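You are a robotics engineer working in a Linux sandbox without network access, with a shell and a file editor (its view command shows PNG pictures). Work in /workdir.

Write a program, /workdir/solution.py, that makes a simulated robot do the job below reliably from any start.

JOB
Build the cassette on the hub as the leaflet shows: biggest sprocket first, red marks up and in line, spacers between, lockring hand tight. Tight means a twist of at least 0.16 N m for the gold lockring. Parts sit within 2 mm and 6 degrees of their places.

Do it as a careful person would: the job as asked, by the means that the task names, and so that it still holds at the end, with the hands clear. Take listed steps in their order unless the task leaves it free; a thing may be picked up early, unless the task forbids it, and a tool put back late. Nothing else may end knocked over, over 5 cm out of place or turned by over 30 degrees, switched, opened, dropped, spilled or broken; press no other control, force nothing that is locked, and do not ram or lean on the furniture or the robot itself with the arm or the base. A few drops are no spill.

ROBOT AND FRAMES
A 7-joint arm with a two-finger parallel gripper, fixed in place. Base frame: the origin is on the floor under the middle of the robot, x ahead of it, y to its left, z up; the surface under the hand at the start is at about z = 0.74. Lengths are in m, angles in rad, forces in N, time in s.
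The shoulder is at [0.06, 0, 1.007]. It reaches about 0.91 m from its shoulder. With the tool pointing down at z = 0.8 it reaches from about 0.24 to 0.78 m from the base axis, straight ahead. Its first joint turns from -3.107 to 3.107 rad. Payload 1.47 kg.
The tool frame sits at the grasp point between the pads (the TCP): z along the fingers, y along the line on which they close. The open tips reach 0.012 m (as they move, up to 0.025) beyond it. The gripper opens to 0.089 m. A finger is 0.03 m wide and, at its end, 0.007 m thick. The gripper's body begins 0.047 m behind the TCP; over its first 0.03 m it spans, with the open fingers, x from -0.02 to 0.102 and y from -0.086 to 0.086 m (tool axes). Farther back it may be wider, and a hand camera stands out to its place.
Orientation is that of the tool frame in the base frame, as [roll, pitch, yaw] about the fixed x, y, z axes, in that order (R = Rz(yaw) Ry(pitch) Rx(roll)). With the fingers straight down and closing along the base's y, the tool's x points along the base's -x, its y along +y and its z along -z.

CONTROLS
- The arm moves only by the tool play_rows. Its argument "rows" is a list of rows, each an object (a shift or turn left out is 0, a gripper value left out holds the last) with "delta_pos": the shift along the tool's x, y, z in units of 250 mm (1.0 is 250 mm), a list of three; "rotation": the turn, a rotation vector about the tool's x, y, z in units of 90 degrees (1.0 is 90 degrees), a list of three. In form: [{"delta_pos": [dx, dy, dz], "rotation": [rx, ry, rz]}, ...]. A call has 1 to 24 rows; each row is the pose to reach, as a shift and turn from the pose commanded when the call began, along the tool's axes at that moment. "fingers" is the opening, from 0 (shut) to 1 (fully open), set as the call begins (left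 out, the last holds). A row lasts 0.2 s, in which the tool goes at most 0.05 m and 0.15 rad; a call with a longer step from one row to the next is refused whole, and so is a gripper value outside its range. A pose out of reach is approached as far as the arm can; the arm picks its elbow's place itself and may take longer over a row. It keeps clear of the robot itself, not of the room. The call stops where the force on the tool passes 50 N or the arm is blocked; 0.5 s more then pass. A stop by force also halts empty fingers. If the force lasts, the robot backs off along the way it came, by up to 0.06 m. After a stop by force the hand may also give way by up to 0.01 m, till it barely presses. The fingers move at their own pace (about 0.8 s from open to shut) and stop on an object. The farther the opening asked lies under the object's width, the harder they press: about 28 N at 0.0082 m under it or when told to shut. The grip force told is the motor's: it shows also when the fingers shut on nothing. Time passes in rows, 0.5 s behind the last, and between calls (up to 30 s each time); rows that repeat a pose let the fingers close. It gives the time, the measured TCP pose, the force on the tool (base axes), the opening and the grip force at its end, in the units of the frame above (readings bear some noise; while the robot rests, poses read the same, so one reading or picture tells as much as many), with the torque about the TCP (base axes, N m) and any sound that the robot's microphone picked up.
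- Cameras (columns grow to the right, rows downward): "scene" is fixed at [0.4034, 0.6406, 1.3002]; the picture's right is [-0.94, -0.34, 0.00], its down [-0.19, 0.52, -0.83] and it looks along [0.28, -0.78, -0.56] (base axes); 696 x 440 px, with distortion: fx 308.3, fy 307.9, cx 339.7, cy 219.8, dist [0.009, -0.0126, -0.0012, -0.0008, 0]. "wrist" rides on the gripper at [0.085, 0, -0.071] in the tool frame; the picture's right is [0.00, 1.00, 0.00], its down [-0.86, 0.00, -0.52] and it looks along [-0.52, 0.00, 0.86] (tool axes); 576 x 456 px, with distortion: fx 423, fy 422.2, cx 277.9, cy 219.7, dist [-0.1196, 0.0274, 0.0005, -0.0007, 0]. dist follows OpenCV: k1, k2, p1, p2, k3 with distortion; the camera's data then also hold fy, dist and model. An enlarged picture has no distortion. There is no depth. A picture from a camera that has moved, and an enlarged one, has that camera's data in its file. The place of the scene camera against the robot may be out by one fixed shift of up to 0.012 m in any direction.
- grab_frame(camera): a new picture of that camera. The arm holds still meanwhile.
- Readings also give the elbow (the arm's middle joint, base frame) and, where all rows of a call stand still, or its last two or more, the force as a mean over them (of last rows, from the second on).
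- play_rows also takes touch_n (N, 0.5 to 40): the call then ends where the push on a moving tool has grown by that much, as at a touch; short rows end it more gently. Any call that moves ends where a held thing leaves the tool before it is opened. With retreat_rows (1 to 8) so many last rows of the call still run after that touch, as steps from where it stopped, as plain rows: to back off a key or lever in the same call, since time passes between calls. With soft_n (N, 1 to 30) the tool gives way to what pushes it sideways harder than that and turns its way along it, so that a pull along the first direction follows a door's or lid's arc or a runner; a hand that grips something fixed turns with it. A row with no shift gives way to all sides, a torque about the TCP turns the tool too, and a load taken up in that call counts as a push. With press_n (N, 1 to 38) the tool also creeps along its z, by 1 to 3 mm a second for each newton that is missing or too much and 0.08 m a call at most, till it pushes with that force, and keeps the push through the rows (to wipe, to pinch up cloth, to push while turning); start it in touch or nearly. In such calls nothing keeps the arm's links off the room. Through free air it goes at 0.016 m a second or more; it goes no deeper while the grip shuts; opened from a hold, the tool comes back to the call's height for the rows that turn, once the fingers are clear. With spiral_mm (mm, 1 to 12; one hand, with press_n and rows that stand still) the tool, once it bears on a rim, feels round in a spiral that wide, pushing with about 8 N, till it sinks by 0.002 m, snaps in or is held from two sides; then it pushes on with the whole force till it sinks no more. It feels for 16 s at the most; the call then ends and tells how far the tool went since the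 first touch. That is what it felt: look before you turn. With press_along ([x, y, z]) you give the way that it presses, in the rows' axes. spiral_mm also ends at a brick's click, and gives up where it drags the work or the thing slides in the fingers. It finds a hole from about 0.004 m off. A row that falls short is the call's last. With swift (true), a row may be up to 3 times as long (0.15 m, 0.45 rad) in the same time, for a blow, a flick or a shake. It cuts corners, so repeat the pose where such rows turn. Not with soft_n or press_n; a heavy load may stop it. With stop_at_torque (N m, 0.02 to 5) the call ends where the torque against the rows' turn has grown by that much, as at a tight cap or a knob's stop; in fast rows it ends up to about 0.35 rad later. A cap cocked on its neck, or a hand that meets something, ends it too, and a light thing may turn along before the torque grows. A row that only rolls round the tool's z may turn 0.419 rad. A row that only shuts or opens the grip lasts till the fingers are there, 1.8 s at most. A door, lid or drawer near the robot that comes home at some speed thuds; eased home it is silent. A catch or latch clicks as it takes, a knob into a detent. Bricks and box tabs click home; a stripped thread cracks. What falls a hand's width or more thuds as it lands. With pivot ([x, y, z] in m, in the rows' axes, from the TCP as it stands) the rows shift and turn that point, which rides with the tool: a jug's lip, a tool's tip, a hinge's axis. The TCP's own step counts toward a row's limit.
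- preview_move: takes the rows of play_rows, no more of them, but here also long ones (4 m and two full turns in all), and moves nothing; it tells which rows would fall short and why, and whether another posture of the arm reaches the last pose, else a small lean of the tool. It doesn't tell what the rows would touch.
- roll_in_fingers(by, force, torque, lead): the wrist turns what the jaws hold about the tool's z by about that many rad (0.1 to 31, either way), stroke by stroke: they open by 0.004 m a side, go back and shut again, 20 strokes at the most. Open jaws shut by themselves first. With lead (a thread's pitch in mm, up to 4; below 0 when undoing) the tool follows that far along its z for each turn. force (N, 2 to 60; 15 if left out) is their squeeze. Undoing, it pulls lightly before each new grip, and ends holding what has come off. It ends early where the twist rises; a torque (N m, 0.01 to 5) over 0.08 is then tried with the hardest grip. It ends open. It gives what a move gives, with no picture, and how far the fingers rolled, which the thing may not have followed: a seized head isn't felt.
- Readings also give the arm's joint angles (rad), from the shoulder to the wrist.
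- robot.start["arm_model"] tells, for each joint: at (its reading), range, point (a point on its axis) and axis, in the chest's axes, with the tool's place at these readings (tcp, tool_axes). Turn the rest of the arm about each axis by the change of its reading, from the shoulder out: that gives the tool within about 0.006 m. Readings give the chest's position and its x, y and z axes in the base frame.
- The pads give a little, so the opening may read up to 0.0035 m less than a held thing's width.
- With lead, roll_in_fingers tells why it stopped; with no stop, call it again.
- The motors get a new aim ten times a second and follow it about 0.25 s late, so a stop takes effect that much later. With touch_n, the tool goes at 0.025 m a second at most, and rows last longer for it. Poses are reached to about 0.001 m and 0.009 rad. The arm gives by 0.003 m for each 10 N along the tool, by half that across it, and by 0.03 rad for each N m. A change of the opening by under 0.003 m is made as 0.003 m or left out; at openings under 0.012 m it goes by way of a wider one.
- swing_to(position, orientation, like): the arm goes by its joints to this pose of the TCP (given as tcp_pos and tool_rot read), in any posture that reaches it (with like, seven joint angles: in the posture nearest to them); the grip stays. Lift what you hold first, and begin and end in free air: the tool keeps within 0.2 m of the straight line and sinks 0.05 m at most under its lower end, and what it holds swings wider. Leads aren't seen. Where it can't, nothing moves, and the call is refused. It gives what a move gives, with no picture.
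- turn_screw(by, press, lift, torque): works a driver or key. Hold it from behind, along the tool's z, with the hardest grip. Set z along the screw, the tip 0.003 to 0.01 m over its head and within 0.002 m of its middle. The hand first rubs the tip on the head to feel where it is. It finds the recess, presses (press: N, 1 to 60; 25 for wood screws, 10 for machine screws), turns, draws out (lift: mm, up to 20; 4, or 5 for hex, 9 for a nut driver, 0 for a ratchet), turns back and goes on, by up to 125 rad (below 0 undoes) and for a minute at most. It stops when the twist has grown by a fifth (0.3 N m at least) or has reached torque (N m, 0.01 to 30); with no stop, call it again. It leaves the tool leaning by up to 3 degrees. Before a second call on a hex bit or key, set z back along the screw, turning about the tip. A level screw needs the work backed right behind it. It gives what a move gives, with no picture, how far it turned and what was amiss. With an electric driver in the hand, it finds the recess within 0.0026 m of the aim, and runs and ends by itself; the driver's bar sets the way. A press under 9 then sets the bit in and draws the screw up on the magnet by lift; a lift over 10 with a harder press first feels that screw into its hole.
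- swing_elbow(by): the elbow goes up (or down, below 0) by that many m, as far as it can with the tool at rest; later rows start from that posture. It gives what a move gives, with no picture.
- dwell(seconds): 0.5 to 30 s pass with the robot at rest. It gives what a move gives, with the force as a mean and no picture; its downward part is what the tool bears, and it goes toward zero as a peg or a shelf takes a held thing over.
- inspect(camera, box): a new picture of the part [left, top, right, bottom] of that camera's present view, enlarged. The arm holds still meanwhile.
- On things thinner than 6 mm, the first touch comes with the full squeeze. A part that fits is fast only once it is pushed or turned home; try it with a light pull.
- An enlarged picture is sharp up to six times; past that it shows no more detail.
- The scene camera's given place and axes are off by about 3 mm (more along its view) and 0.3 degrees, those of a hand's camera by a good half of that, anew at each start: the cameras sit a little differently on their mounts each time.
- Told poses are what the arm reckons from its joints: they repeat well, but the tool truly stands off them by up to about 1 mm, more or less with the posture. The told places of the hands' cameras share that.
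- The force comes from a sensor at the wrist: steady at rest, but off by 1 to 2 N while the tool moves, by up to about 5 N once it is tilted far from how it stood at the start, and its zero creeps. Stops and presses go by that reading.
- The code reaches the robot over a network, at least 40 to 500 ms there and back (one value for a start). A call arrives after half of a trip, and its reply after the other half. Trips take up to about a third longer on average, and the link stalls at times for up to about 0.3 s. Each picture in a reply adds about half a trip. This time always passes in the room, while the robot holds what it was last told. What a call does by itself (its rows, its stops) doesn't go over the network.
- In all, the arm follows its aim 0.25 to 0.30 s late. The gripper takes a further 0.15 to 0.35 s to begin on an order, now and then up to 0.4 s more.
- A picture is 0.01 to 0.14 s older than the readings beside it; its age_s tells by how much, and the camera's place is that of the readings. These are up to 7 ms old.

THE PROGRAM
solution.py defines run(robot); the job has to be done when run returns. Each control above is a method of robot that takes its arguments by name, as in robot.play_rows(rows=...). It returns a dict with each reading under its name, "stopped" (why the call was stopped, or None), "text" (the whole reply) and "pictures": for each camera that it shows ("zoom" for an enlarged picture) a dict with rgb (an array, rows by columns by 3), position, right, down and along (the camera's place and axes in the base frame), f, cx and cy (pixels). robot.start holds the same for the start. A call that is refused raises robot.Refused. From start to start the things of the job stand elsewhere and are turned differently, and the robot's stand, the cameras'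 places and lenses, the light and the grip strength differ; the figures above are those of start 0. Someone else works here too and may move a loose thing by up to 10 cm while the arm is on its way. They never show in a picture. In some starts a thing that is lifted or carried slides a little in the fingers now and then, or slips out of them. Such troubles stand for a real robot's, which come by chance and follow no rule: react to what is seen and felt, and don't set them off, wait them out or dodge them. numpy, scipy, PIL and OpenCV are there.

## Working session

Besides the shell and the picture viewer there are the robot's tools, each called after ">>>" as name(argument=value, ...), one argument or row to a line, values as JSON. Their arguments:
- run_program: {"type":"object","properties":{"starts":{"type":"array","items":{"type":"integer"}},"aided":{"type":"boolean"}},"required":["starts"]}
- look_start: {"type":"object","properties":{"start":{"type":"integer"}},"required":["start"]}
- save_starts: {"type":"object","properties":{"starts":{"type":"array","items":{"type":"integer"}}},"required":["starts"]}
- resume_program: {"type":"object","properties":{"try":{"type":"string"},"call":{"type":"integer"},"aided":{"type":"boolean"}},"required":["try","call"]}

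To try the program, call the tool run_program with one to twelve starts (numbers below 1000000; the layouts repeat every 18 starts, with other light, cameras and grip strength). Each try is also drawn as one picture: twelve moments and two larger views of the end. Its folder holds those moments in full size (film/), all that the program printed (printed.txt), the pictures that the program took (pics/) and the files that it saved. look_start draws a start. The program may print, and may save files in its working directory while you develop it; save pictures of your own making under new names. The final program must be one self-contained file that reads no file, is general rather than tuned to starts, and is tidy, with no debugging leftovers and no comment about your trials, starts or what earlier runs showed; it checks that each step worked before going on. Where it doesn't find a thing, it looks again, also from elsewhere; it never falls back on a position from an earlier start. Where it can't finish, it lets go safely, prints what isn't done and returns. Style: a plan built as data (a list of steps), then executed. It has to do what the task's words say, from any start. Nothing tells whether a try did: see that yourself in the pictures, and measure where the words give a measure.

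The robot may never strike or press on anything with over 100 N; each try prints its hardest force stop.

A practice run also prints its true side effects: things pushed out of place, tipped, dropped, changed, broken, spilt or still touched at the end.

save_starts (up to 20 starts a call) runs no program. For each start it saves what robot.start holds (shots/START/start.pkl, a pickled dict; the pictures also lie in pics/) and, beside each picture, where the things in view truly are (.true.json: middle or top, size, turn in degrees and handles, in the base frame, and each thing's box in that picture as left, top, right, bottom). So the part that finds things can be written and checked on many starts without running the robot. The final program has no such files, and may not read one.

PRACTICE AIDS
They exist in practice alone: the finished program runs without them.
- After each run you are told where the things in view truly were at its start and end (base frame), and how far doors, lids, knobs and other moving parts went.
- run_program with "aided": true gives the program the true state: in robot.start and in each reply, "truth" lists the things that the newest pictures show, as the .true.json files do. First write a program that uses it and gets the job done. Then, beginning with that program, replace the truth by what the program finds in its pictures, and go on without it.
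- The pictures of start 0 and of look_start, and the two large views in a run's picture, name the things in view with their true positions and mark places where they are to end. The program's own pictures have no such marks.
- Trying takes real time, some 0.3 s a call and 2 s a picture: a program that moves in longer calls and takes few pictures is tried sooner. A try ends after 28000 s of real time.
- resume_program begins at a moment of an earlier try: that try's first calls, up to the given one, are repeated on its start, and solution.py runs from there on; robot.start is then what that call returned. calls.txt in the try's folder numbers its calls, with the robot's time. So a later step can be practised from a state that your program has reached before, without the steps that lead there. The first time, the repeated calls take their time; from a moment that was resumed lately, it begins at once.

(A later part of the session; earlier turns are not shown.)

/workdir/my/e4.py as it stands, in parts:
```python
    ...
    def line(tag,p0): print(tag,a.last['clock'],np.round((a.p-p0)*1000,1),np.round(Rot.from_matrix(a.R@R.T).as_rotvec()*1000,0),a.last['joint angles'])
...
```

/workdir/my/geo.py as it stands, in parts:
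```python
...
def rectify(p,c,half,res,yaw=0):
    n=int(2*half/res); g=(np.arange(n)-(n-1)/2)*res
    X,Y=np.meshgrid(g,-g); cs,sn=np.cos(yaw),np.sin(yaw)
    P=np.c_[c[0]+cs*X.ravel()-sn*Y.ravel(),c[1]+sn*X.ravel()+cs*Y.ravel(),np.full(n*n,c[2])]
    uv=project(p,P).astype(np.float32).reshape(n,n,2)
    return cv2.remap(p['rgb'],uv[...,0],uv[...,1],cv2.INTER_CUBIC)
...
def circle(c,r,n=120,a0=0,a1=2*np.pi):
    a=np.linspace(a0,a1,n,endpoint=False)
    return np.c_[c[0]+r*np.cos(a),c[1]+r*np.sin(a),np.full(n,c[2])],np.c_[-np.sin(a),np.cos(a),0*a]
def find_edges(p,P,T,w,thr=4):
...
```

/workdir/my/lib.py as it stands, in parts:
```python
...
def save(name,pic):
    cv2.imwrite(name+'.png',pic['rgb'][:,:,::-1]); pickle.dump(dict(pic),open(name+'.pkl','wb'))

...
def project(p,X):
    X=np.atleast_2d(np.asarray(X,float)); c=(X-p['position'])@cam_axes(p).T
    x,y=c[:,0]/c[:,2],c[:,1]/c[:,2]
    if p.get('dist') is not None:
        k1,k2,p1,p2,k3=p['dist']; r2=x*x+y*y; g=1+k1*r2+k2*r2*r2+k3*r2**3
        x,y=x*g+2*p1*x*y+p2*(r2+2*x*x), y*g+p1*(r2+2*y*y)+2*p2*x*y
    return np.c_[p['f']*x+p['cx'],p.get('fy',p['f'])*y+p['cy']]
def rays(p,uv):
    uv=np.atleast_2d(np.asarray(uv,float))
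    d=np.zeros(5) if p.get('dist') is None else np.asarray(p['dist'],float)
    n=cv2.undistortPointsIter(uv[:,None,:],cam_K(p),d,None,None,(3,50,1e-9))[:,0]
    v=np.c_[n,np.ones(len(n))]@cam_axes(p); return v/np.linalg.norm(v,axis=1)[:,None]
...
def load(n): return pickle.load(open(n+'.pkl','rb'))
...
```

View /workdir/my/m.png

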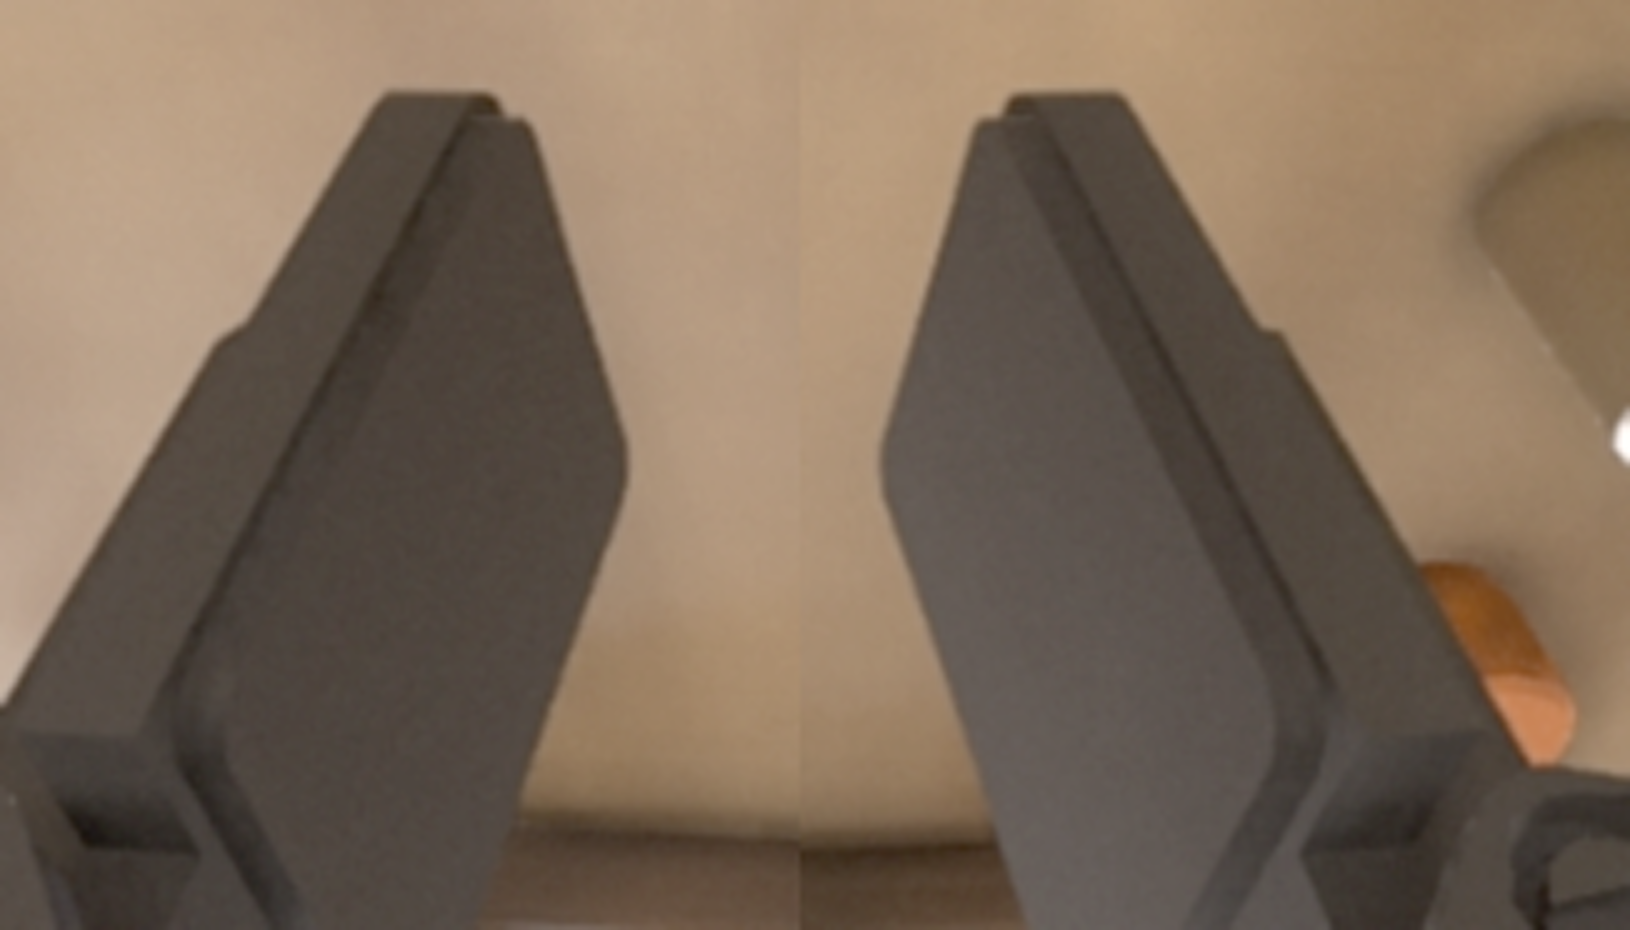

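>>> save_starts(
  starts=[18,19,20,21,22,23,24,25,26,27,28,29,30,31,32,33,34,35,36,37],
)

```text
shots/18: start.pkl, pics/000_scene.true.json, pics/000_wrist.true.json
shots/19: start.pkl, pics/000_scene.true.json, pics/000_wrist.true.json
shots/20: start.pkl, pics/000_scene.true.json, pics/000_wrist.true.json
shots/21: start.pkl, pics/000_scene.true.json, pics/000_wrist.true.json
shots/22: start.pkl, pics/000_scene.true.json, pics/000_wrist.true.json
shots/23: start.pkl, pics/000_scene.true.json, pics/000_wrist.true.json
shots/24: start.pkl, pics/000_scene.true.json, pics/000_wrist.true.json
shots/25: start.pkl, pics/000_scene.true.json, pics/000_wrist.true.json
shots/26: start.pkl, pics/000_scene.true.json, pics/000_wrist.true.json
shots/27: start.pkl, pics/000_scene.true.json, pics/000_wrist.true.json
shots/28: start.pkl, pics/000_scene.true.json, pics/000_wrist.true.json
shots/29: start.pkl, pics/000_scene.true.json, pics/000_wrist.true.json
shots/30: start.pkl, pics/000_scene.true.json, pics/000_wrist.true.json
shots/31: start.pkl, pics/000_scene.true.json, pics/000_wrist.true.json
shots/32: start.pkl, pics/000_scene.true.json, pics/000_wrist.true.json
shots/33: start.pkl, pics/000_scene.true.json, pics/000_wrist.true.json
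shots/34: start.pkl, pics/000_scene.true.json, pics/000_wrist.true.json
shots/35: start.pkl, pics/000_scene.true.json, pics/000_wrist.true.json
shots/36: start.pkl, pics/000_scene.true.json, pics/000_wrist.true.json
shots/37: start.pkl, pics/000_scene.true.json, pics/000_wrist.true.json
```

```bash
cd /workdir/my; cat > g3.py <<'EOF'
from geo import *
import json,glob
AX=np.array([[0,1,0],[-0.8560,0,-0.5170],[-0.5170,0,0.8560]]); C0=np.array([0.0849,0.0002,-0.0707])
def toolcam(p,x):
    q=dict(p); A=AX@Rot.from_rotvec(x[3:6]).as_matrix().T
    q['position']=C0+x[:3]; q['right'],q['down'],q['along']=A; return q
def seg(a,b,n):
    a,b=np.array(a),np.array(b); return a+np.linspace(0,1,n)[:,None]*(b-a),np.tile((b-a)/np.linalg.norm(b-a),(n,1))
def fingers(g):
    za,xb,zc,yd,ye=g; ya=0.0444; S=[]
    for s in(-1,1):
        S+=[seg([-0.011,s*ya,za],[0.012,s*ya,za],24),seg([xb,s*ya,0.007],[xb,s*ya,-0.016],24),seg([0.016,s*0.0475,zc],[0.016,s*0.0505,zc],10),seg([0.016,s*yd,0.008],[0.016,s*yd,-0.002],12),seg([0.016,s*ye,-0.007],[0.016,s*ye,-0.018],12)]
    return np.vstack([a for a,b in S]),np.vstack([b for a,b in S])
if __name__=='__main__':
    P=[pickle.load(open(f,'rb'))['pictures']['wrist'] for f in sorted(glob.glob('/workdir/shots/*/start.pkl'),key=lambda f:int(f.split('/')[3]))]
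    p=load('/workdir/runs/005_start0/fing100'); q=toolcam(p,np.zeros(6))
    def hit(uv,ax,val):
        v=rays(q,uv)[0]; return q['position']+v*(val-q['position'][ax])/v[ax]
    f=lambda u,v:((u+.5)/5-.5,(v+.5)/5-.5+270)
    print(hit(f(580,280),1,-0.0444),hit(f(560,680),1,-0.0444),hit(f(430,93),0,0.016),hit(f(320,200),0,0.016),hit(f(100,540),0,0.016))
    g=np.array([hit(f(580,280),1,-0.0444)[2],hit(f(560,680),1,-0.0444)[0],hit(f(430,93),0,0.016)[2],-hit(f(320,200),0,0.016)[1],-hit(f(100,540),0,0.016)[1]])
    X=np.zeros((len(P),6))
    for w in (12,8,5,3,2,2,2):
        E=[find_edges(toolcam(p,x),*fingers(g),w) for p,x in zip(P,X)]
        def r1(i,x,g):
            e,n,ok=E[i]; return np.r_[((project(toolcam(P[i],x),fingers(g)[0])-e)*n).sum(1)[ok],x[:3]/0.002*0.3,x[3:]/0.002*0.3]
        for i in range(len(P)): X[i]=least_squares(lambda x:r1(i,x,g),X[i],loss='cauchy',f_scale=max(.3,w/6),x_scale=1e-3).x
        if w<6:
            from scipy.sparse import lil_matrix
            L=[len(r1(i,X[i],g)) for i in range(len(P))]; S=lil_matrix((sum(L),5+6*len(P))); o=0
            for i,l in enumerate(L): S[o:o+l,:5]=1; S[o:o+l,5+6*i:11+6*i]=1; o+=l
            v=least_squares(lambda v:np.concatenate([r1(i,v[5+6*i:11+6*i],v[:5]) for i in range(len(P))]),np.r_[g,X.ravel()],loss='cauchy',f_scale=.4,x_scale=1e-3,jac_sparsity=S,max_nfev=15).x
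            g=v[:5]; X=v[5:].reshape(-1,6)
        print(w,g*1000)
    np.set_printoptions(suppress=True,precision=2,linewidth=150)
    for i in range(len(P)): print(i,X[i]*1000,np.median(abs(r1(i,X[i],g))).round(2))
    print(X.mean(0)*1000,X.std(0)*1000)
    np.save('camX.npy',X)
    im=P[3]['rgb'][:,:,::-1].copy(); im=cv2.resize(im,None,fx=3,fy=3)
    for u,v in project(toolcam(P[3],X[3]),fingers(g)[0]): cv2.circle(im,(int(u*3+1.5),int(v*3+1.5)),1,(0,255,0),-1)
    cv2.imwrite('m.png',im[800:])
EOF
python3 g3.py
```

```text
[ 0.00127957 -0.0444      0.01135612] [-0.01419648 -0.0444     -0.00326836] [ 0.016      -0.04858169  0.00971569] [ 0.016      -0.05102797  0.00174386] [ 0.016      -0.05192856 -0.01837059]
12 [ 11.35611542 -14.19647732   9.71568602  51.02797135  51.92856089]
8 [ 11.35611542 -14.19647732   9.71568602  51.02797135  51.92856089]
5 [ 11.29232397 -14.75266878   9.76998979  51.10775057  51.95101231]
3 [ 11.29193569 -14.75088532   9.76885004  51.11527109  51.94507769]
2 [ 11.29072401 -14.75020181   9.77155615  51.11734851  51.94016482]
2 [ 11.2914566  -14.75010445   9.77204474  51.11956066  51.93841954]
2 [ 11.29179622 -14.74941985   9.77338184  51.12082413  51.93700028]
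0 [ 0.4   0.46 -0.88 -0.7   1.65  0.18] 0.1
1 [-0.17  0.41  1.48 -4.5   3.21  1.21] 0.13
2 [ 0.79 -0.52  0.13  2.89  3.64 -0.07] 0.11
3 [ 0.63  0.31 -0.42 -0.04  7.56  0.93] 0.11
4 [-0.73  0.92  0.74  0.47  0.14 -4.51] 0.13
5 [-2.93 -0.86  4.81 -0.02 -6.49  0.55] 0.15
6 [-0.29 -0.    0.96  2.55  1.26  0.24] 0.09
7 [ 1.63 -1.04 -2.17  0.7   0.94  3.33] 0.11
8 [ 0.62 -0.47 -0.03  2.9   9.34  0.33] 0.09
9 [ 0.64 -0.65  0.48  0.4   5.92  0.81] 0.11
10 [ 0.22  0.27 -3.36 -5.83  1.89 -0.8 ] 0.1
11 [ 1.74 -0.68 -0.03 -0.79  4.3  -2.76] 0.15
12 [ 0.11  0.28 -1.11 -3.86  3.44 -0.56] 0.07
13 [ 0.19  0.07 -0.3   2.4   6.4  -0.69] 0.1
14 [-0.86  0.03 -1.4   0.08 -0.96 -0.73] 0.08
15 [-0.77  0.52  2.06 -2.02 -0.65 -3.18] 0.1
16 [-0.22 -0.68 -0.58  1.24  0.38  5.05] 0.1
17 [-1.28  0.35  1.26 -2.87 -4.52 -3.06] 0.09
18 [-0.6   0.25  3.08 -0.05 -0.04 -2.56] 0.08
19 [-0.32  0.29  0.79 -1.22  1.84 -1.26] 0.1
20 [-2.06 -0.97  5.44  2.28 -4.15  1.46] 0.11
21 [-0.03  0.43  0.31 -1.35  2.59 -3.34] 0.07
22 [-3.05  0.43  2.59 -0.57 -1.15 -0.97] 0.15
23 [-1.51 -0.36  2.84  5.28 -5.02  0.95] 0.16
24 [-2.29 -0.44  6.01  3.15 -8.48 -2.45] 0.12
25 [-1.08  0.29  0.81 -0.35 -6.22 -2.3 ] 0.11
26 [ 0.45  0.2   0.52  0.26  5.76 -2.91] 0.11
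27 [ 0.07  1.44 -0.63 -2.28 -0.85 -1.71] 0.13
28 [-0.46 -0.17 -1.11  0.39 -0.23  0.89] 0.07
29 [-0.98  1.72  0.68 -0.74  0.07 -3.29] 0.16
30 [-1.23  0.22  1.52 -1.13 -1.47  2.19] 0.12
31 [-0.98 -0.65 -1.11  2.46 -1.67  3.44] 0.14
32 [-1.26  0.81  2.83 -1.79 -0.48 -4.19] 0.15
33 [ 0.08 -1.83  1.69  1.47 -0.27  0.78] 0.17
34 [-3.39 -1.22  1.65  7.34 -0.78 -8.69] 0.28
35 [ 1.12 -0.09 -0.78  1.37  9.88  2.8 ] 0.14
36 [ 0.75  1.7   1.78 -2.77  0.74 -4.71] 0.14
37 [-0.59 -0.48 -1.01  3.91 -3.37  2.77] 0.1
[-0.46  0.01  0.78  0.23  0.64 -0.71] [1.19 0.75 1.96 2.6  4.12 2.7 ]
```

View /workdir/my/m.png

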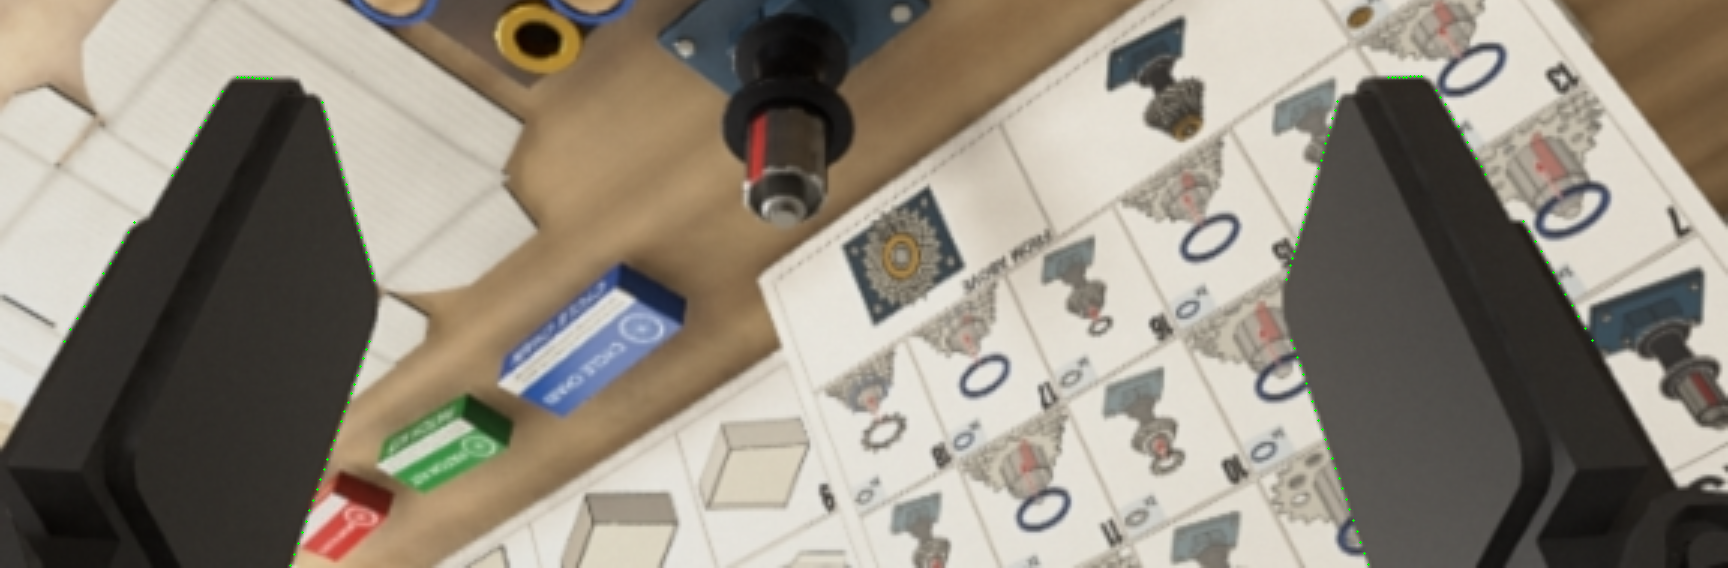

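```bash
cd /workdir/my; cat > g4.py <<'EOF'
from geo import *
R='/workdir/runs/005_start0/'
out=np.full((1000,1800,3),255,np.uint8)
for nm,N,c0,col in (('s110z',11,[0.5125,-0.1755,0.7743],(0,0,255)),('s150z',15,[0.426,-0.077,0.7743],(0,160,0)),('s210z',21,[0.326,0.023,0.7743],(255,0,0))):
    p=load(R+nm); Rp=0.00635/np.sin(np.pi/N)
    res=0.00005; half=0.05
    im=rectify(p,c0,half,res).astype(float); n=len(im)
    sat=cv2.GaussianBlur((im[...,0]-im[...,2])/(im[...,0]+im[...,2]+1),(0,0),1.5)
    lum=cv2.GaussianBlur(im[...,2],(0,0),1.0)
    m=((sat<0.17)&(lum>85)).astype(np.uint8)
    valid=cv2.erode((im.sum(2)>0).astype(np.uint8),np.ones((15,15)))
    k,lab,st,_=cv2.connectedComponentsWithStats(m); m=(lab==1+st[1:,4].argmax()).astype(np.uint8)
    pts=np.vstack([c[:,0] for c in cv2.findContours(m,cv2.RETR_LIST,cv2.CHAIN_APPROX_NONE)[0]])
    pts=pts[valid[pts[:,1],pts[:,0]]>0]
    xy=np.c_[(pts[:,0]-(n-1)/2)*res,-(pts[:,1]-(n-1)/2)*res]
    red=(im[...,0]>1.8*im[...,1])&(im[...,0]>150); yy,xx=np.nonzero(red); rc=np.array([(xx.mean()-(n-1)/2)*res,-(yy.mean()-(n-1)/2)*res])
    c=np.zeros(2)
    for it in range(8):
        r=np.linalg.norm(xy-c,axis=1); a=np.arctan2(*(xy-c).T[::-1]); s=r>Rp-(0.0036 if N==11 else 0.0047)
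        B=np.c_[np.ones(s.sum()),np.cos(a[s]),np.sin(a[s])]
        for h in range(1,7): B=np.c_[B,np.cos(h*N*a[s]),np.sin(h*N*a[s])]
        w=np.ones(s.sum())
        for j in range(5):
            co=np.linalg.lstsq(B*w[:,None],r[s]*w,rcond=None)[0]; w=1/(1+((B@co-r[s])/0.0003)**2)
        c+=co[1:3]
    am=np.arctan2(*(rc-c)[::-1]); ph=np.arctan2(co[4],co[3])/N; ph+=np.round((am-ph)/(2*np.pi/N))*2*np.pi/N
    rr=np.hypot((xx-(n-1)/2)*res-c[0],-(yy-(n-1)/2)*res-c[1])
    print(N,c*1000,np.degrees([am,ph]),(co[0]-Rp)*1000,'mark r',np.percentile(rr,[0.5,99.5])*1000, 'area',red.sum()*res*res*1e6)
    u=((a-ph)*N/2/np.pi+.5)%1-.5
    for uu,h in zip(u[s],r[s]-Rp): cv2.circle(out,(int(500+uu*1000),int(250-h*80000)),1,col,-1)
    for aa,h in zip(np.degrees((a-ph)%(2*np.pi)),r):
        if 0.0155<h<0.018: cv2.circle(out,(int(aa*5),int(950-(h-0.0155)*100000)),1,col,-1)
for k in range(-5,4): cv2.line(out,(0,250-k*80),(1000,250-k*80),(200,200,200)); cv2.putText(out,str(k),(1005,255-k*80),0,.5,(0,0,0))
for k in range(11): cv2.line(out,(k*100,0),(k*100,650),(200,200,200))
for k in range(36): cv2.line(out,(k*50,700),(k*50,950),(200,200,200)); cv2.putText(out,str(k*10),(k*50,970),0,.4,(0,0,0))
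for k in range(6): cv2.line(out,(0,950-k*50),(1800,950-k*50),(200,200,200)); cv2.putText(out,str(15.5+k*.5),(0,950-k*50),0,.4,(0,0,0))
cv2.imwrite('m.png',out)
EOF
python3 g4.py
```

```text
11 [0.05511993 0.14612654] [163.36653771 163.2948801 ] -1.439060559458836 mark r [16.60275896 19.03655678] area 12.8975
15 [-0.30770353  0.5452634 ] [-173.87379876 -173.93823674] -1.4056322862670902 mark r [16.69614522 24.65558896] area 42.49
21 [-1.04944273 -0.37145982] [162.38132532 162.3769902 ] -1.3909692162247382 mark r [16.8150091 24.7501428] area 42.2775
```

View /workdir/my/m.png

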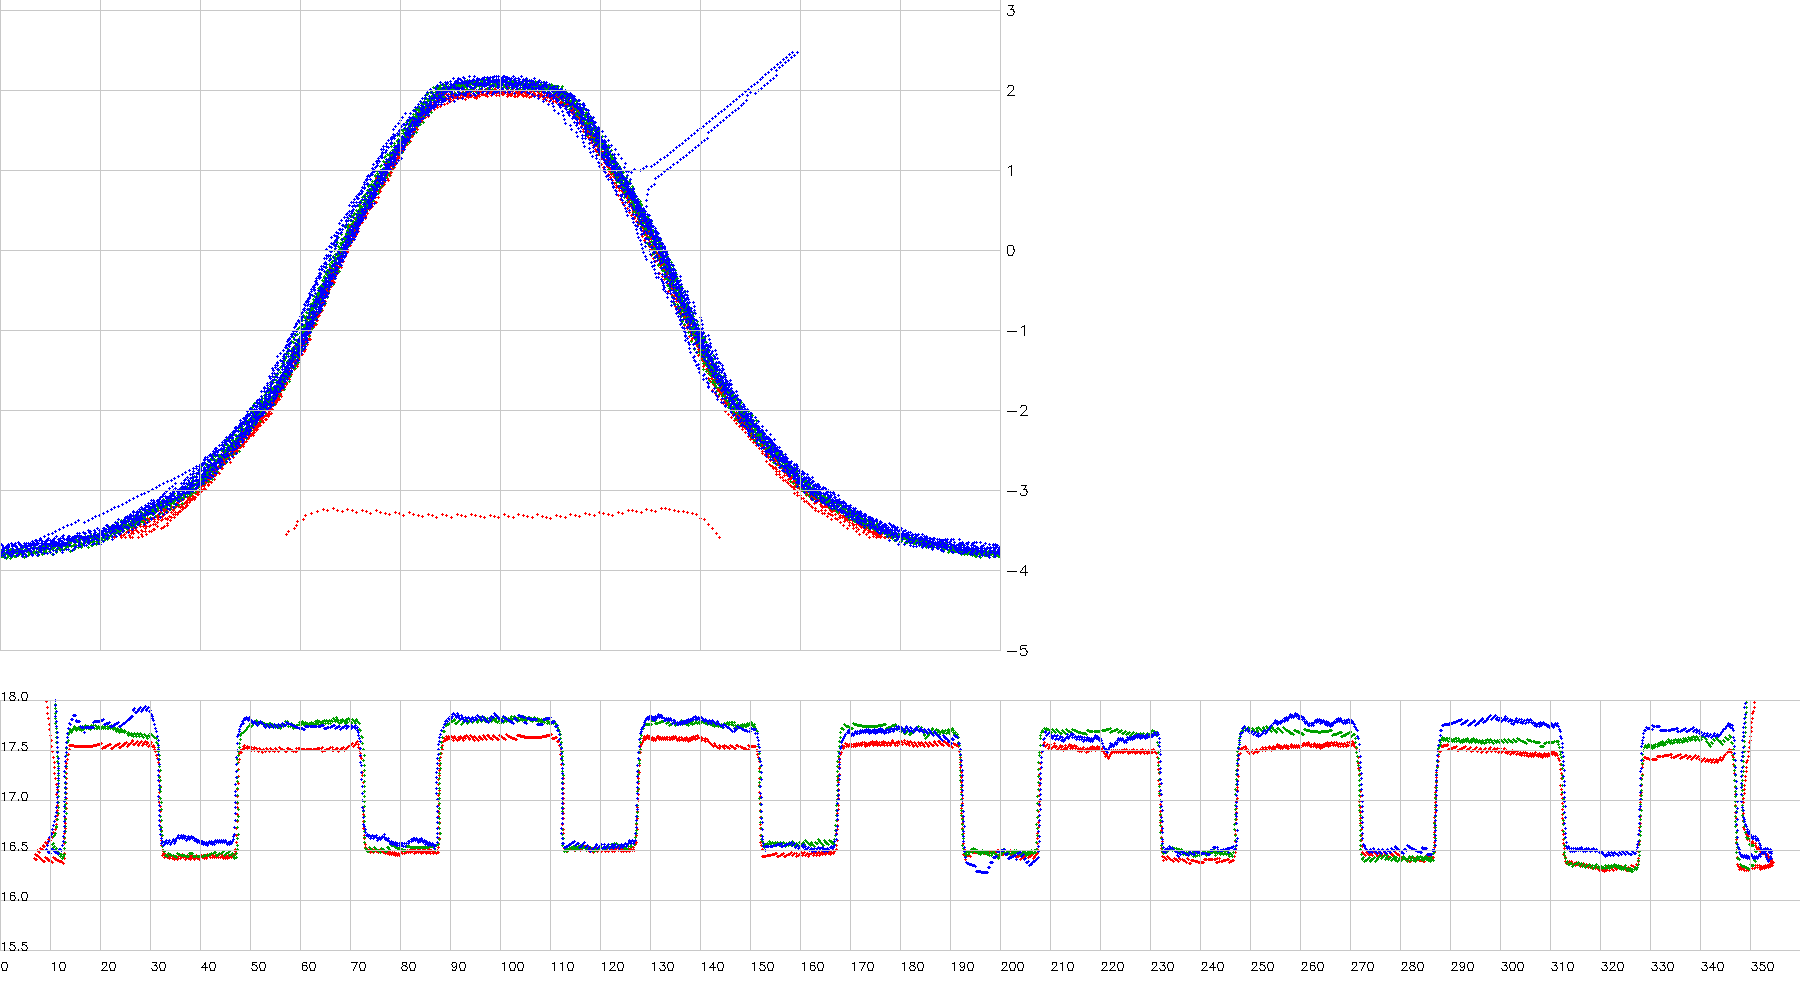

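```bash
cd /workdir/my; cat > core.py <<'EOF'
import cv2
import numpy as np
from scipy.spatial.transform import Rotation

MM = 0.001
UP = np.array([0.0, 0.0, 1.0])

# The hand camera's nominal mount, in the tool frame (rows: right, down, along).
CAMERA_PLACE = np.array([0.0849, 0.0002, -0.0707])
CAMERA_AXES = np.array([[0.0, 1.0, 0.0], [-0.856, 0.0, -0.517], [-0.517, 0.0, 0.856]])

CHAIN_PITCH = 12.7 * MM
SPROCKET_THICKNESS = 1.8 * MM
SPACER_THICKNESS = 2.6 * MM
SPACER_RADII = (17.55 * MM, 20.75 * MM)
LOCKRING_RADII = (10.0 * MM, 17.6 * MM)


def wrap(angle):
    return (angle + np.pi) % (2 * np.pi) - np.pi


def unit(v):
    return v / np.maximum(np.linalg.norm(v, axis=-1, keepdims=True), 1e-12)


def turn_z(angle):
    return Rotation.from_euler("z", angle).as_matrix()


class Pose:
    """A rigid placement: position p and axes R."""

    def __init__(self, p=(0.0, 0.0, 0.0), R=None):
        self.p = np.array(p, float)
        self.R = np.eye(3) if R is None else np.array(R, float)

    def __matmul__(self, other):
        return Pose(self.p + self.R @ other.p, self.R @ other.R)

    def inverse(self):
        return Pose(-self.R.T @ self.p, self.R.T)

    def apply(self, points):
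        return points @ self.R.T + self.p

    def nudged(self, step):
        """Shifted by step[:3] and turned about its own origin by the rotation vector step[3:]."""
        return Pose(self.p + step[:3], Rotation.from_rotvec(step[3:]).as_matrix() @ self.R)

    def offset_from(self, other):
        return np.r_[self.p - other.p, Rotation.from_matrix(self.R @ other.R.T).as_rotvec()]

    @property
    def yaw(self):
        return np.arctan2(self.R[1, 0], self.R[0, 0])

    @property
    def tilt(self):
        return np.arccos(np.clip(self.R[2, 2], -1.0, 1.0))


NOMINAL_MOUNT = Pose(CAMERA_PLACE, unit(CAMERA_AXES).T)


class View:
    """A hand-camera picture, placed in the base frame through the calibrated mount."""

    def __init__(self, picture, mount):
        self.rgb = picture["rgb"]
        axes = np.array([picture["right"], picture["down"], picture["along"]], float).T
        told = Pose(picture["position"], Rotation.from_matrix(axes).as_matrix())
        self.tool = told @ NOMINAL_MOUNT.inverse()
        self.camera = self.tool @ mount
        self.focal = np.array([picture["f"], picture.get("fy", picture["f"])], float)
        self.centre = np.array([picture["cx"], picture["cy"]], float)
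        self.dist = np.array(picture.get("dist", np.zeros(5)), float)
        self.size = np.array(self.rgb.shape[1::-1])
        self._smooth = {}

    def project(self, points):
        local = (points - self.camera.p) @ self.camera.R
        xy = local[..., :2] / np.maximum(local[..., 2:], 1e-3)
        if self.dist.any():
            k1, k2, p1, p2, k3 = self.dist
            x, y = xy[..., 0], xy[..., 1]
            r2 = np.minimum(x * x + y * y, 1.5)
            gain = 1 + r2 * (k1 + r2 * (k2 + r2 * k3))
            xy = np.stack([x * gain + 2 * p1 * x * y + p2 * (r2 + 2 * x * x),
                           y * gain + 2 * p2 * x * y + p1 * (r2 + 2 * y * y)], axis=-1)
        return xy * self.focal + self.centre

    def contains(self, pixels, margin=2):
        return ((pixels >= margin) & (pixels <= self.size - 1 - margin)).all(axis=-1)

    def pixels_per_metre(self, point):
        return self.focal[0] / max((point - self.camera.p) @ self.camera.R[:, 2], 0.02)

    def smooth(self, sigma):
        """The picture blurred, on a scale that evens out contrast between dark and bright."""
        sigma = round(sigma, 1)
        if sigma not in self._smooth:
            self._smooth[sigma] = cv2.GaussianBlur(
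                np.sqrt(self.rgb.astype(np.float32) + 20) * 20, (0, 0), sigma)
        return self._smooth[sigma]


def sample(image, pixels):
    """Bilinear values of an image at an array of (column, row) places of shape (m, n, 2)."""
    pixels = pixels.astype(np.float32)
    return cv2.remap(image, pixels[..., 0], pixels[..., 1], cv2.INTER_LINEAR,
                     borderMode=cv2.BORDER_REPLICATE)


class Outline:
    """Edge samples of a thing in its own frame.

    `faces` is, for an edge that shows from one side only, the direction of that side, else zero.
    """

    def __init__(self, points, tangents, faces=None):
        self.points, self.tangents = points, tangents
        self.faces = np.zeros_like(points) if faces is None else faces

    def __add__(self, other):
        return Outline(np.vstack([self.points, other.points]), np.vstack([self.tangents, other.tangents]),
                       np.vstack([self.faces, other.faces]))

    def seen_from(self, side):
        """The same edges, showing only to eyes on their right (side 1) or left (side -1)."""
        return Outline(self.points, self.tangents, side * np.cross(self.tangents, UP))

    def lowered(self, depth):
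        return Outline(self.points - depth * UP, self.tangents, self.faces)

    def in_view(self, view, pose):
        """Base-frame points of the edges that the view can show, their pixels and edge normals."""
        points = pose.apply(self.points)
        pixels = view.project(points)
        along = unit(view.project(points + 1e-5 * self.tangents @ pose.R.T) - pixels)
        facing = ((self.faces @ pose.R.T) * unit(view.camera.p - points)).sum(axis=1)
        keep = view.contains(pixels) & ((facing > 0.05) | ~self.faces.any(axis=1))
        return self.points[keep], pixels[keep], np.c_[along[:, 1], -along[:, 0]][keep]


def path_outline(corners, spacing):
    """Evenly spaced samples along a polyline."""
    corners = np.asarray(corners, float)
    steps = np.diff(corners, axis=0)
    ends = np.cumsum(np.linalg.norm(steps, axis=1))
    count = max(int(round(ends[-1] / spacing)), 1)
    at = (np.arange(count) + 0.5) * ends[-1] / count
    index = np.searchsorted(ends, at)
    tangents = unit(steps[index])
    return Outline(corners[index + 1] - tangents * (ends[index] - at)[:, None], tangents)


def polar_outline(angles, radii, z, spacing):
    return path_outline(np.c_[radii * np.cos(angles), radii * np.sin(angles), np.full(len(angles), z)], spacing)


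def circle_outline(radius, z=0.0, spacing=0.8 * MM):
    return polar_outline(np.linspace(0, 2 * np.pi, 181), radius, z, spacing)


def spline_outline(inner, outer, half_width, marked_half_width, z=0.0):
    """Nine splines: at the inner radius around every 40 degrees, widest at the red mark."""
    degrees = np.arange(0.0, 360.1, 0.2)
    off_middle = abs((degrees + 20) % 40 - 20)
    limit = np.where(abs(wrap(np.radians(degrees))) < np.radians(20), marked_half_width, half_width)
    return polar_outline(np.radians(degrees), np.where(off_middle < limit, inner, outer), z, 0.55 * MM)


def pitch_radius(teeth):
    return CHAIN_PITCH / 2 / np.sin(np.pi / teeth)


def sprocket_outline(teeth):
    """Origin in the middle of the top face, x toward the red mark, which lies under a tooth."""
    angles = np.linspace(0, 2 * np.pi, 100 * teeth + 1)
    phase = abs((angles * teeth / (2 * np.pi) + 0.5) % 1 - 0.5)
    height = np.interp(phase, [0, 0.062, 0.11, 0.158, 0.2, 0.24, 0.3, 0.39, 0.5],
                       [2.0, 2.0, 1.1, 0.0, -1.3, -2.1, -2.92, -3.6, -3.85]) * MM
    rim = polar_outline(angles, pitch_radius(teeth) + height, 0.0, 1.0 * MM)
    bore = spline_outline(16.4 * MM, 17.55 * MM, 7.6, 12.6)
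    return rim + bore


def spacer_outline():
    inner, outer = (circle_outline(r) for r in SPACER_RADII)
    return inner + outer


def finger_outline():
    """Straight silhouette edges of the fully open fingers, in the tool frame."""
    lines = [((-11, 44.4, 11.0), (12, 44.4, 11.0)), ((-14.5, 44.4, 7), (-14.5, 44.4, -16)),
             ((16, 47.5, 9.3), (16, 50.5, 9.3)), ((16, 51.1, 8), (16, 51.1, -2)),
             ((16, 51.9, -7), (16, 51.9, -18))]
    pieces = [path_outline(np.array(line) * [1, side, 1] * MM, 0.7 * MM) for line in lines for side in (-1, 1)]
    return sum(pieces[1:], pieces[0])


def nearest_edges(view, pixels, normals, reach):
    """For each pixel, the signed distance along its normal to the best edge, and that edge's strength."""
    step = max(0.5, reach / 12)
    offsets = np.arange(-np.ceil(reach / step) - 2, np.ceil(reach / step) + 3) * step
    profile = sample(view.smooth(max(0.8, reach / 5)), pixels[:, None] + offsets[:, None] * normals[:, None])
    slope = np.linalg.norm(profile[:, 2:] - profile[:, :-2], axis=2) / (2 * step) * max(1.0, reach / 4)
    before, middle, after = slope[:, :-2], slope[:, 1:-1], slope[:, 2:]
    offsets = offsets[2:-2]
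    merit = np.sqrt(middle) * np.exp(-(offsets / reach) ** 2) * ((middle >= before) & (middle >= after))
    at = np.arange(len(pixels)), merit.argmax(axis=1)
    bend = np.minimum(before[at] - 2 * middle[at] + after[at], -1e-6)
    distance = offsets[at[1]] + step * np.clip((before[at] - after[at]) / (2 * bend), -0.5, 0.5)
    return distance, np.where(merit[at] > 0, middle[at], 0.0)


def fit_outline(views, outline, start, leeway, reaches=(1.0, 0.7, 0.5, 0.35, 0.25, 0.25), prior=None):
    """Pull a pose onto the pictures' edges; returns it with the share of its outline that matches.

    leeway is the expected spread about the prior (three shifts, three turns); reaches are in mm.
    """
    pose, prior, share = start, prior or start, 0.0
    stiffness = np.diag(1 / np.asarray(leeway, float) ** 2)
    for reach in reaches:
        matches = []
        for view in views:
            points, pixels, normals = outline.in_view(view, pose)
            if len(points) < 20:
                return pose, 0.0
            scale = view.pixels_per_metre(pose.p)
            window = max(reach * MM * scale, 1.5)
            distance, strength = nearest_edges(view, pixels, normals, window)
            matches.append((view, points, pixels + distance[:, None] * normals, normals,
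                            np.clip((strength - 1.5) / 2.5, 0, 1), window, scale))
        for _ in range(4):
            hessian, gradient, shares = stiffness.copy(), stiffness @ prior.offset_from(pose), []
            for view, points, edges, normals, trust, window, scale in matches:
                world = pose.apply(points)
                pixels = view.project(world)
                error = ((edges - pixels) * normals).sum(axis=1)
                by_shift = np.stack([((view.project(world + 1e-5 * axis) - pixels) * normals).sum(axis=1) / 1e-5
                                     for axis in np.eye(3)], axis=1)
                jacobian = np.c_[by_shift, np.cross(world - pose.p, by_shift)]
                weight = trust / (1 + (error / (0.3 * window)) ** 2) ** 2 / window ** 2
                hessian += jacobian.T @ (jacobian * weight[:, None])
                gradient += jacobian.T @ (error * weight)
                shares.append(np.mean(trust * (abs(error) < max(0.13 * MM * scale, 0.7))))
            pose, share = pose.nudged(np.linalg.solve(hessian, gradient)), float(np.mean(shares))
    return pose, share
EOF
cat > dev.py <<'EOF'
import sys, json, pickle, glob, os
sys.path.insert(0,'/workdir/my')
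import numpy as np, cv2
np.set_printoptions(suppress=True,precision=2,linewidth=170)
def loadpic(path):
    d=json.load(open(path+'.json')); d['rgb']=np.ascontiguousarray(cv2.imread(path+'.png')[:,:,::-1]); return d
def draw(view,items,scale=1):
    im=view.rgb[:,:,::-1].copy()
    if scale!=1: im=cv2.resize(im,None,fx=scale,fy=scale,interpolation=cv2.INTER_CUBIC)
    for o,pose in items:
        for u,v in o.in_view(view,pose)[1]:
            x,y=int(round((u+.5)*scale-.5)),int(round((v+.5)*scale-.5)); im[y:y+2,x:x+2]=(0,255,0)
    return im
def grid(ims,cols,name='/workdir/my/m.png',labels=None):
    H=max(i.shape[0] for i in ims); W=max(i.shape[1] for i in ims); rows=(len(ims)+cols-1)//cols
    M=np.zeros((rows*H,cols*W,3),np.uint8)
    for k,im in enumerate(ims):
        im=im.copy()
        if labels: cv2.putText(im,str(labels[k]),(5,16),0,0.5,(0,255,255),1)
        M[k//cols*H:k//cols*H+im.shape[0],k%cols*W:k%cols*W+im.shape[1]]=im
    cv2.imwrite(name,M)
TEETH={'twenty-one':21,'nineteen':19,'seventeen':17,'sixteen':16,'fifteen':15,'fourteen':14,'thirteen':13,'twelve':12,'eleven':11}
EOF
cat > g5.py <<'EOF'
from dev import *
from core import *
X=np.load('camX.npy'); out=[]
for s in range(38):
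    d=pickle.load(open(f'/workdir/shots/{s}/start.pkl','rb')); pic=d['pictures']['wrist']
    T=json.load(open(f'/workdir/shots/{s}/pics/000_wrist.true.json'))['things']
    v=View(pic,NOMINAL_MOUNT); O=None; n=0
    for t in T:
        w=t['name'].split()[0]
        if w in TEETH and 'box' in t and t['box'][1]>0 and t['box'][3]<290 and t['box'][0]>0 and t['box'][2]<576:
            o=sprocket_outline(TEETH[w]); P=Pose(np.array(t['centre'])+[0,0,0.0009],turn_z(np.radians(t['yaw']-90)))
            o=Outline(P.apply(o.points),o.tangents@P.R.T); O=o if O is None else O+o; n+=1
    if n<4: continue
    c=O.points.mean(0); O=Outline(O.points-c,O.tangents)
    P,sh=fit_outline([v],O,Pose(c),[.01]*3+[.004]*3,reaches=(4,3,2,1.5,1,1,1))
    e=P.p-c; ray=unit(c-v.camera.p)
    fx=X[s]; along=unit(np.array([0,0,0.005])-CAMERA_PLACE)
    print(s,n,round(sh,2),'shift',e*1000,'farther by',round(e@ray*1000,2),'dist',np.linalg.norm(c-v.camera.p).round(3),'fingers farther by',round(-fx[:3]@along*1000,2))
    out.append((e@ray*1000,-fx[:3]@along*1000))
o=np.array(out); print(np.polyfit(o[:,1],o[:,0],1),np.corrcoef(o.T)[0,1],o.mean(0))
EOF
python3 g5.py
```

```text
0 5 0.81 shift [-0.48 -0.79 -1.33] farther by 1.01 dist 0.458 fingers farther by 0.88
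1 7 0.88 shift [ 0.23 -0.38  1.53] farther by -1.29 dist 0.484 fingers farther by -1.11
2 5 0.84 shift [-0.57  1.06 -0.2 ] farther by 0.39 dist 0.484 fingers farther by 0.5
3 5 0.81 shift [ 1.22 -0.96 -0.01] farther by 0.29 dist 0.473 fingers farther by 0.75
8 4 0.8 shift [1.49 1.09 1.28] farther by -0.82 dist 0.44 fingers farther by 0.48
13 4 0.86 shift [1.27 0.75 0.39] farther by 0.27 dist 0.386 fingers farther by 0.34
17 5 0.84 shift [-2.43 -1.51  1.37] farther by -2.39 dist 0.461 fingers farther by -1.79
21 7 0.83 shift [-0.31 -1.91 -0.36] farther by -0.51 dist 0.482 fingers farther by -0.23
24 6 0.86 shift [-3.59  2.17  5.32] farther by -6.72 dist 0.542 fingers farther by -5.71
25 8 0.74 shift [-1.76 -0.34 -0.47] farther by -0.35 dist 0.482 fingers farther by -1.35
27 5 0.83 shift [-0.18 -2.12 -1.23] farther by 1.07 dist 0.434 fingers farther by 0.47
30 4 0.84 shift [-1.42 -0.19  1.67] farther by -2.03 dist 0.452 fingers farther by -1.93
31 7 0.84 shift [-1.93  0.65 -2.15] farther by 1.09 dist 0.441 fingers farther by 0.01
34 6 0.9 shift [-4.34  0.14  2.36] farther by -4.23 dist 0.52 fingers farther by -3.63
[ 1.12 -0.03] 0.9578606369146989 [-1.02 -0.88]
```

```bash
cd /workdir/my; cat >> core.py <<'EOF'


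def calibrate_mount(picture):
    """The camera's true mount, from where the fully open fingers show; and how well they match."""
    view = View(picture, NOMINAL_MOUNT)
    view.camera = NOMINAL_MOUNT
    fingers, share = fit_outline([view], finger_outline(), Pose(), [3 * MM] * 3 + [0.003] * 3,
                                 reaches=(4, 3, 2, 1.2, 0.8, 0.5, 0.4, 0.4))
    return fingers.inverse() @ NOMINAL_MOUNT, share
EOF
cat > g6.py <<'EOF'
from dev import *
from core import *
R='/workdir/runs/005_start0/'
ld=lambda n:pickle.load(open(R+n+'.pkl','rb'))
M=[]
for s in range(38):
    m,sh=calibrate_mount(pickle.load(open(f'/workdir/shots/{s}/start.pkl','rb'))['pictures']['wrist']); M.append(m.offset_from(NOMINAL_MOUNT)*1000); print(s,M[-1],round(sh,2)) if s<8 or sh<.7 else None
print(np.mean(M,0),np.std(M,0))
for n in ['fing100','hub0','hub4','s150','lock1']:
    m,sh=calibrate_mount(ld(n)); print(n,m.offset_from(NOMINAL_MOUNT)*1000,sh)
mount,_=calibrate_mount(ld('fing100'))
ims=[]
for nm,o,c,yaw in (('s11',sprocket_outline(11),[0.5125,-0.1755,0.7753],163.3),('s15',sprocket_outline(15),[0.426,-0.077,0.7753],-173.9),('s21',sprocket_outline(21),[0.325,0.0225,0.7753],162.4),('sp',spacer_outline(),[0.3633,-0.318,0.770],0)):
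    for i in range(3):
      for z in ('z',''):
        v=View(ld(f'{nm}{i}{z}'),mount)
        P,sh=fit_outline([v],o,Pose(c,turn_z(np.radians(yaw))),[.01]*3+[.02,.02,.1],reaches=(2,2,1.4,1,.7,.5,.35,.25,.25))
        print(nm,i,z,P.p*1000,np.degrees(P.yaw).round(2),np.degrees(P.R[:2,2]),round(sh,2))
        if z: ims.append(draw(v,[(o,P)]))
grid(ims,3)
EOF
python3 g6.py
```

```text
0 [ 0.53  0.47 -1.02 -0.16  0.24 -0.21] 0.93
1 [ 0.1   0.66  1.48 -1.31  0.06  0.72] 0.79
2 [ 1.09 -0.77  0.17  0.8  -0.   -0.61] 0.9
3 [ 1.23  0.22 -0.03  0.01  0.18  0.02] 0.94
4 [-0.77  1.26  0.42  0.95  0.26 -1.02] 0.82
5 [-3.19 -0.88  4.06  0.25 -0.33  0.2 ] 0.9
6 [-0.16 -0.24  0.78  0.93  0.14 -0.63] 0.93
7 [ 1.72 -1.43 -2.4  -0.97  0.07  0.85] 0.91
24 [-2.64 -0.29  0.34  0.33 -0.08  0.17] 0.54
[-0.36  0.07  0.48  0.1   0.05 -0.15] [1.38 0.99 1.68 0.87 0.21 0.65]
fing100 [ 0.58  0.49 -1.07 -0.01  0.2  -0.18] 0.9345980882644653
hub0 [ 0.61  0.47 -1.01 -0.39  0.11 -0.1 ] 0.9599999785423279
hub4 [ 0.61  0.47 -1.06 -0.59  0.16 -0.04] 0.9850000143051147
s150 [ 0.57  0.46 -1.07 -0.33  0.23 -0.12] 0.9100000262260437
lock1 [ 0.6   0.49 -1.02 -0.18  0.08 -0.09] 0.9750000238418579
s11 0 z [ 513.05 -175.02  774.21] 163.67 [ 0.15 -0.04] 0.69
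s11 0  [ 513.07 -174.71  775.62] 163.28 [ 0.1  -0.21] 0.74
s11 1 z [ 512.71 -175.54  774.35] 163.79 [ 0.15 -0.28] 0.68
s11 1  [ 512.54 -174.53  775.52] 163.3 [0.2  0.02] 0.82
s11 2 z [ 512.54 -175.07  774.21] 163.74 [ 0.25 -0.21] 0.69
s11 2  [ 512.81 -174.38  775.48] 163.28 [0.26 0.04] 0.8
s15 0 z [426.25 -75.76 775.9 ] -173.96 [ 0.13 -0.39] 0.87
s15 0  [426.05 -75.71 775.95] -173.99 [ 0.16 -0.32] 0.84
s15 1 z [425.73 -75.52 775.83] -173.97 [ 0.18 -0.13] 0.77
s15 1  [425.66 -75.23 775.97] -173.96 [0.13 0.08] 0.86
s15 2 z [426.21 -75.34 775.56] -174.01 [ 0.21 -0.23] 0.82
s15 2  [426.23 -75.16 775.76] -173.97 [ 0.06 -0.05] 0.84
s21 0 z [325.44  23.4  776.04] 162.38 [ 0.13 -0.31] 0.8
s21 0  [325.49  23.42 776.08] 162.34 [ 0.18 -0.19] 0.85
s21 1 z [325.03  23.48 776.29] 162.37 [ 0.15 -0.17] 0.87
s21 1  [324.89  23.59 776.38] 162.36 [ 0.18 -0.02] 0.92
s21 2 z [325.15  23.62 776.23] 162.38 [ 0.15 -0.22] 0.88
s21 2  [325.14  23.68 776.4 ] 162.4 [ 0.09 -0.08] 0.93
sp 0 z [ 363.67 -317.11  770.93] 0.58 [-0.37 -0.21] 0.69
sp 0  [ 363.58 -316.56  772.35] -0.17 [0.05 0.2 ] 0.53
sp 1 z [ 363.73 -316.73  770.6 ] -0.09 [-0.43  0.25] 0.74
sp 1  [ 363.53 -316.29  771.1 ] 0.09 [-0.38  0.46] 0.7
sp 2 z [ 363.22 -316.49  771.22] -0.22 [0.42 0.09] 0.71
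sp 2  [ 362.69 -316.08  772.02] -0.12 [0.18 0.01] 0.68
```

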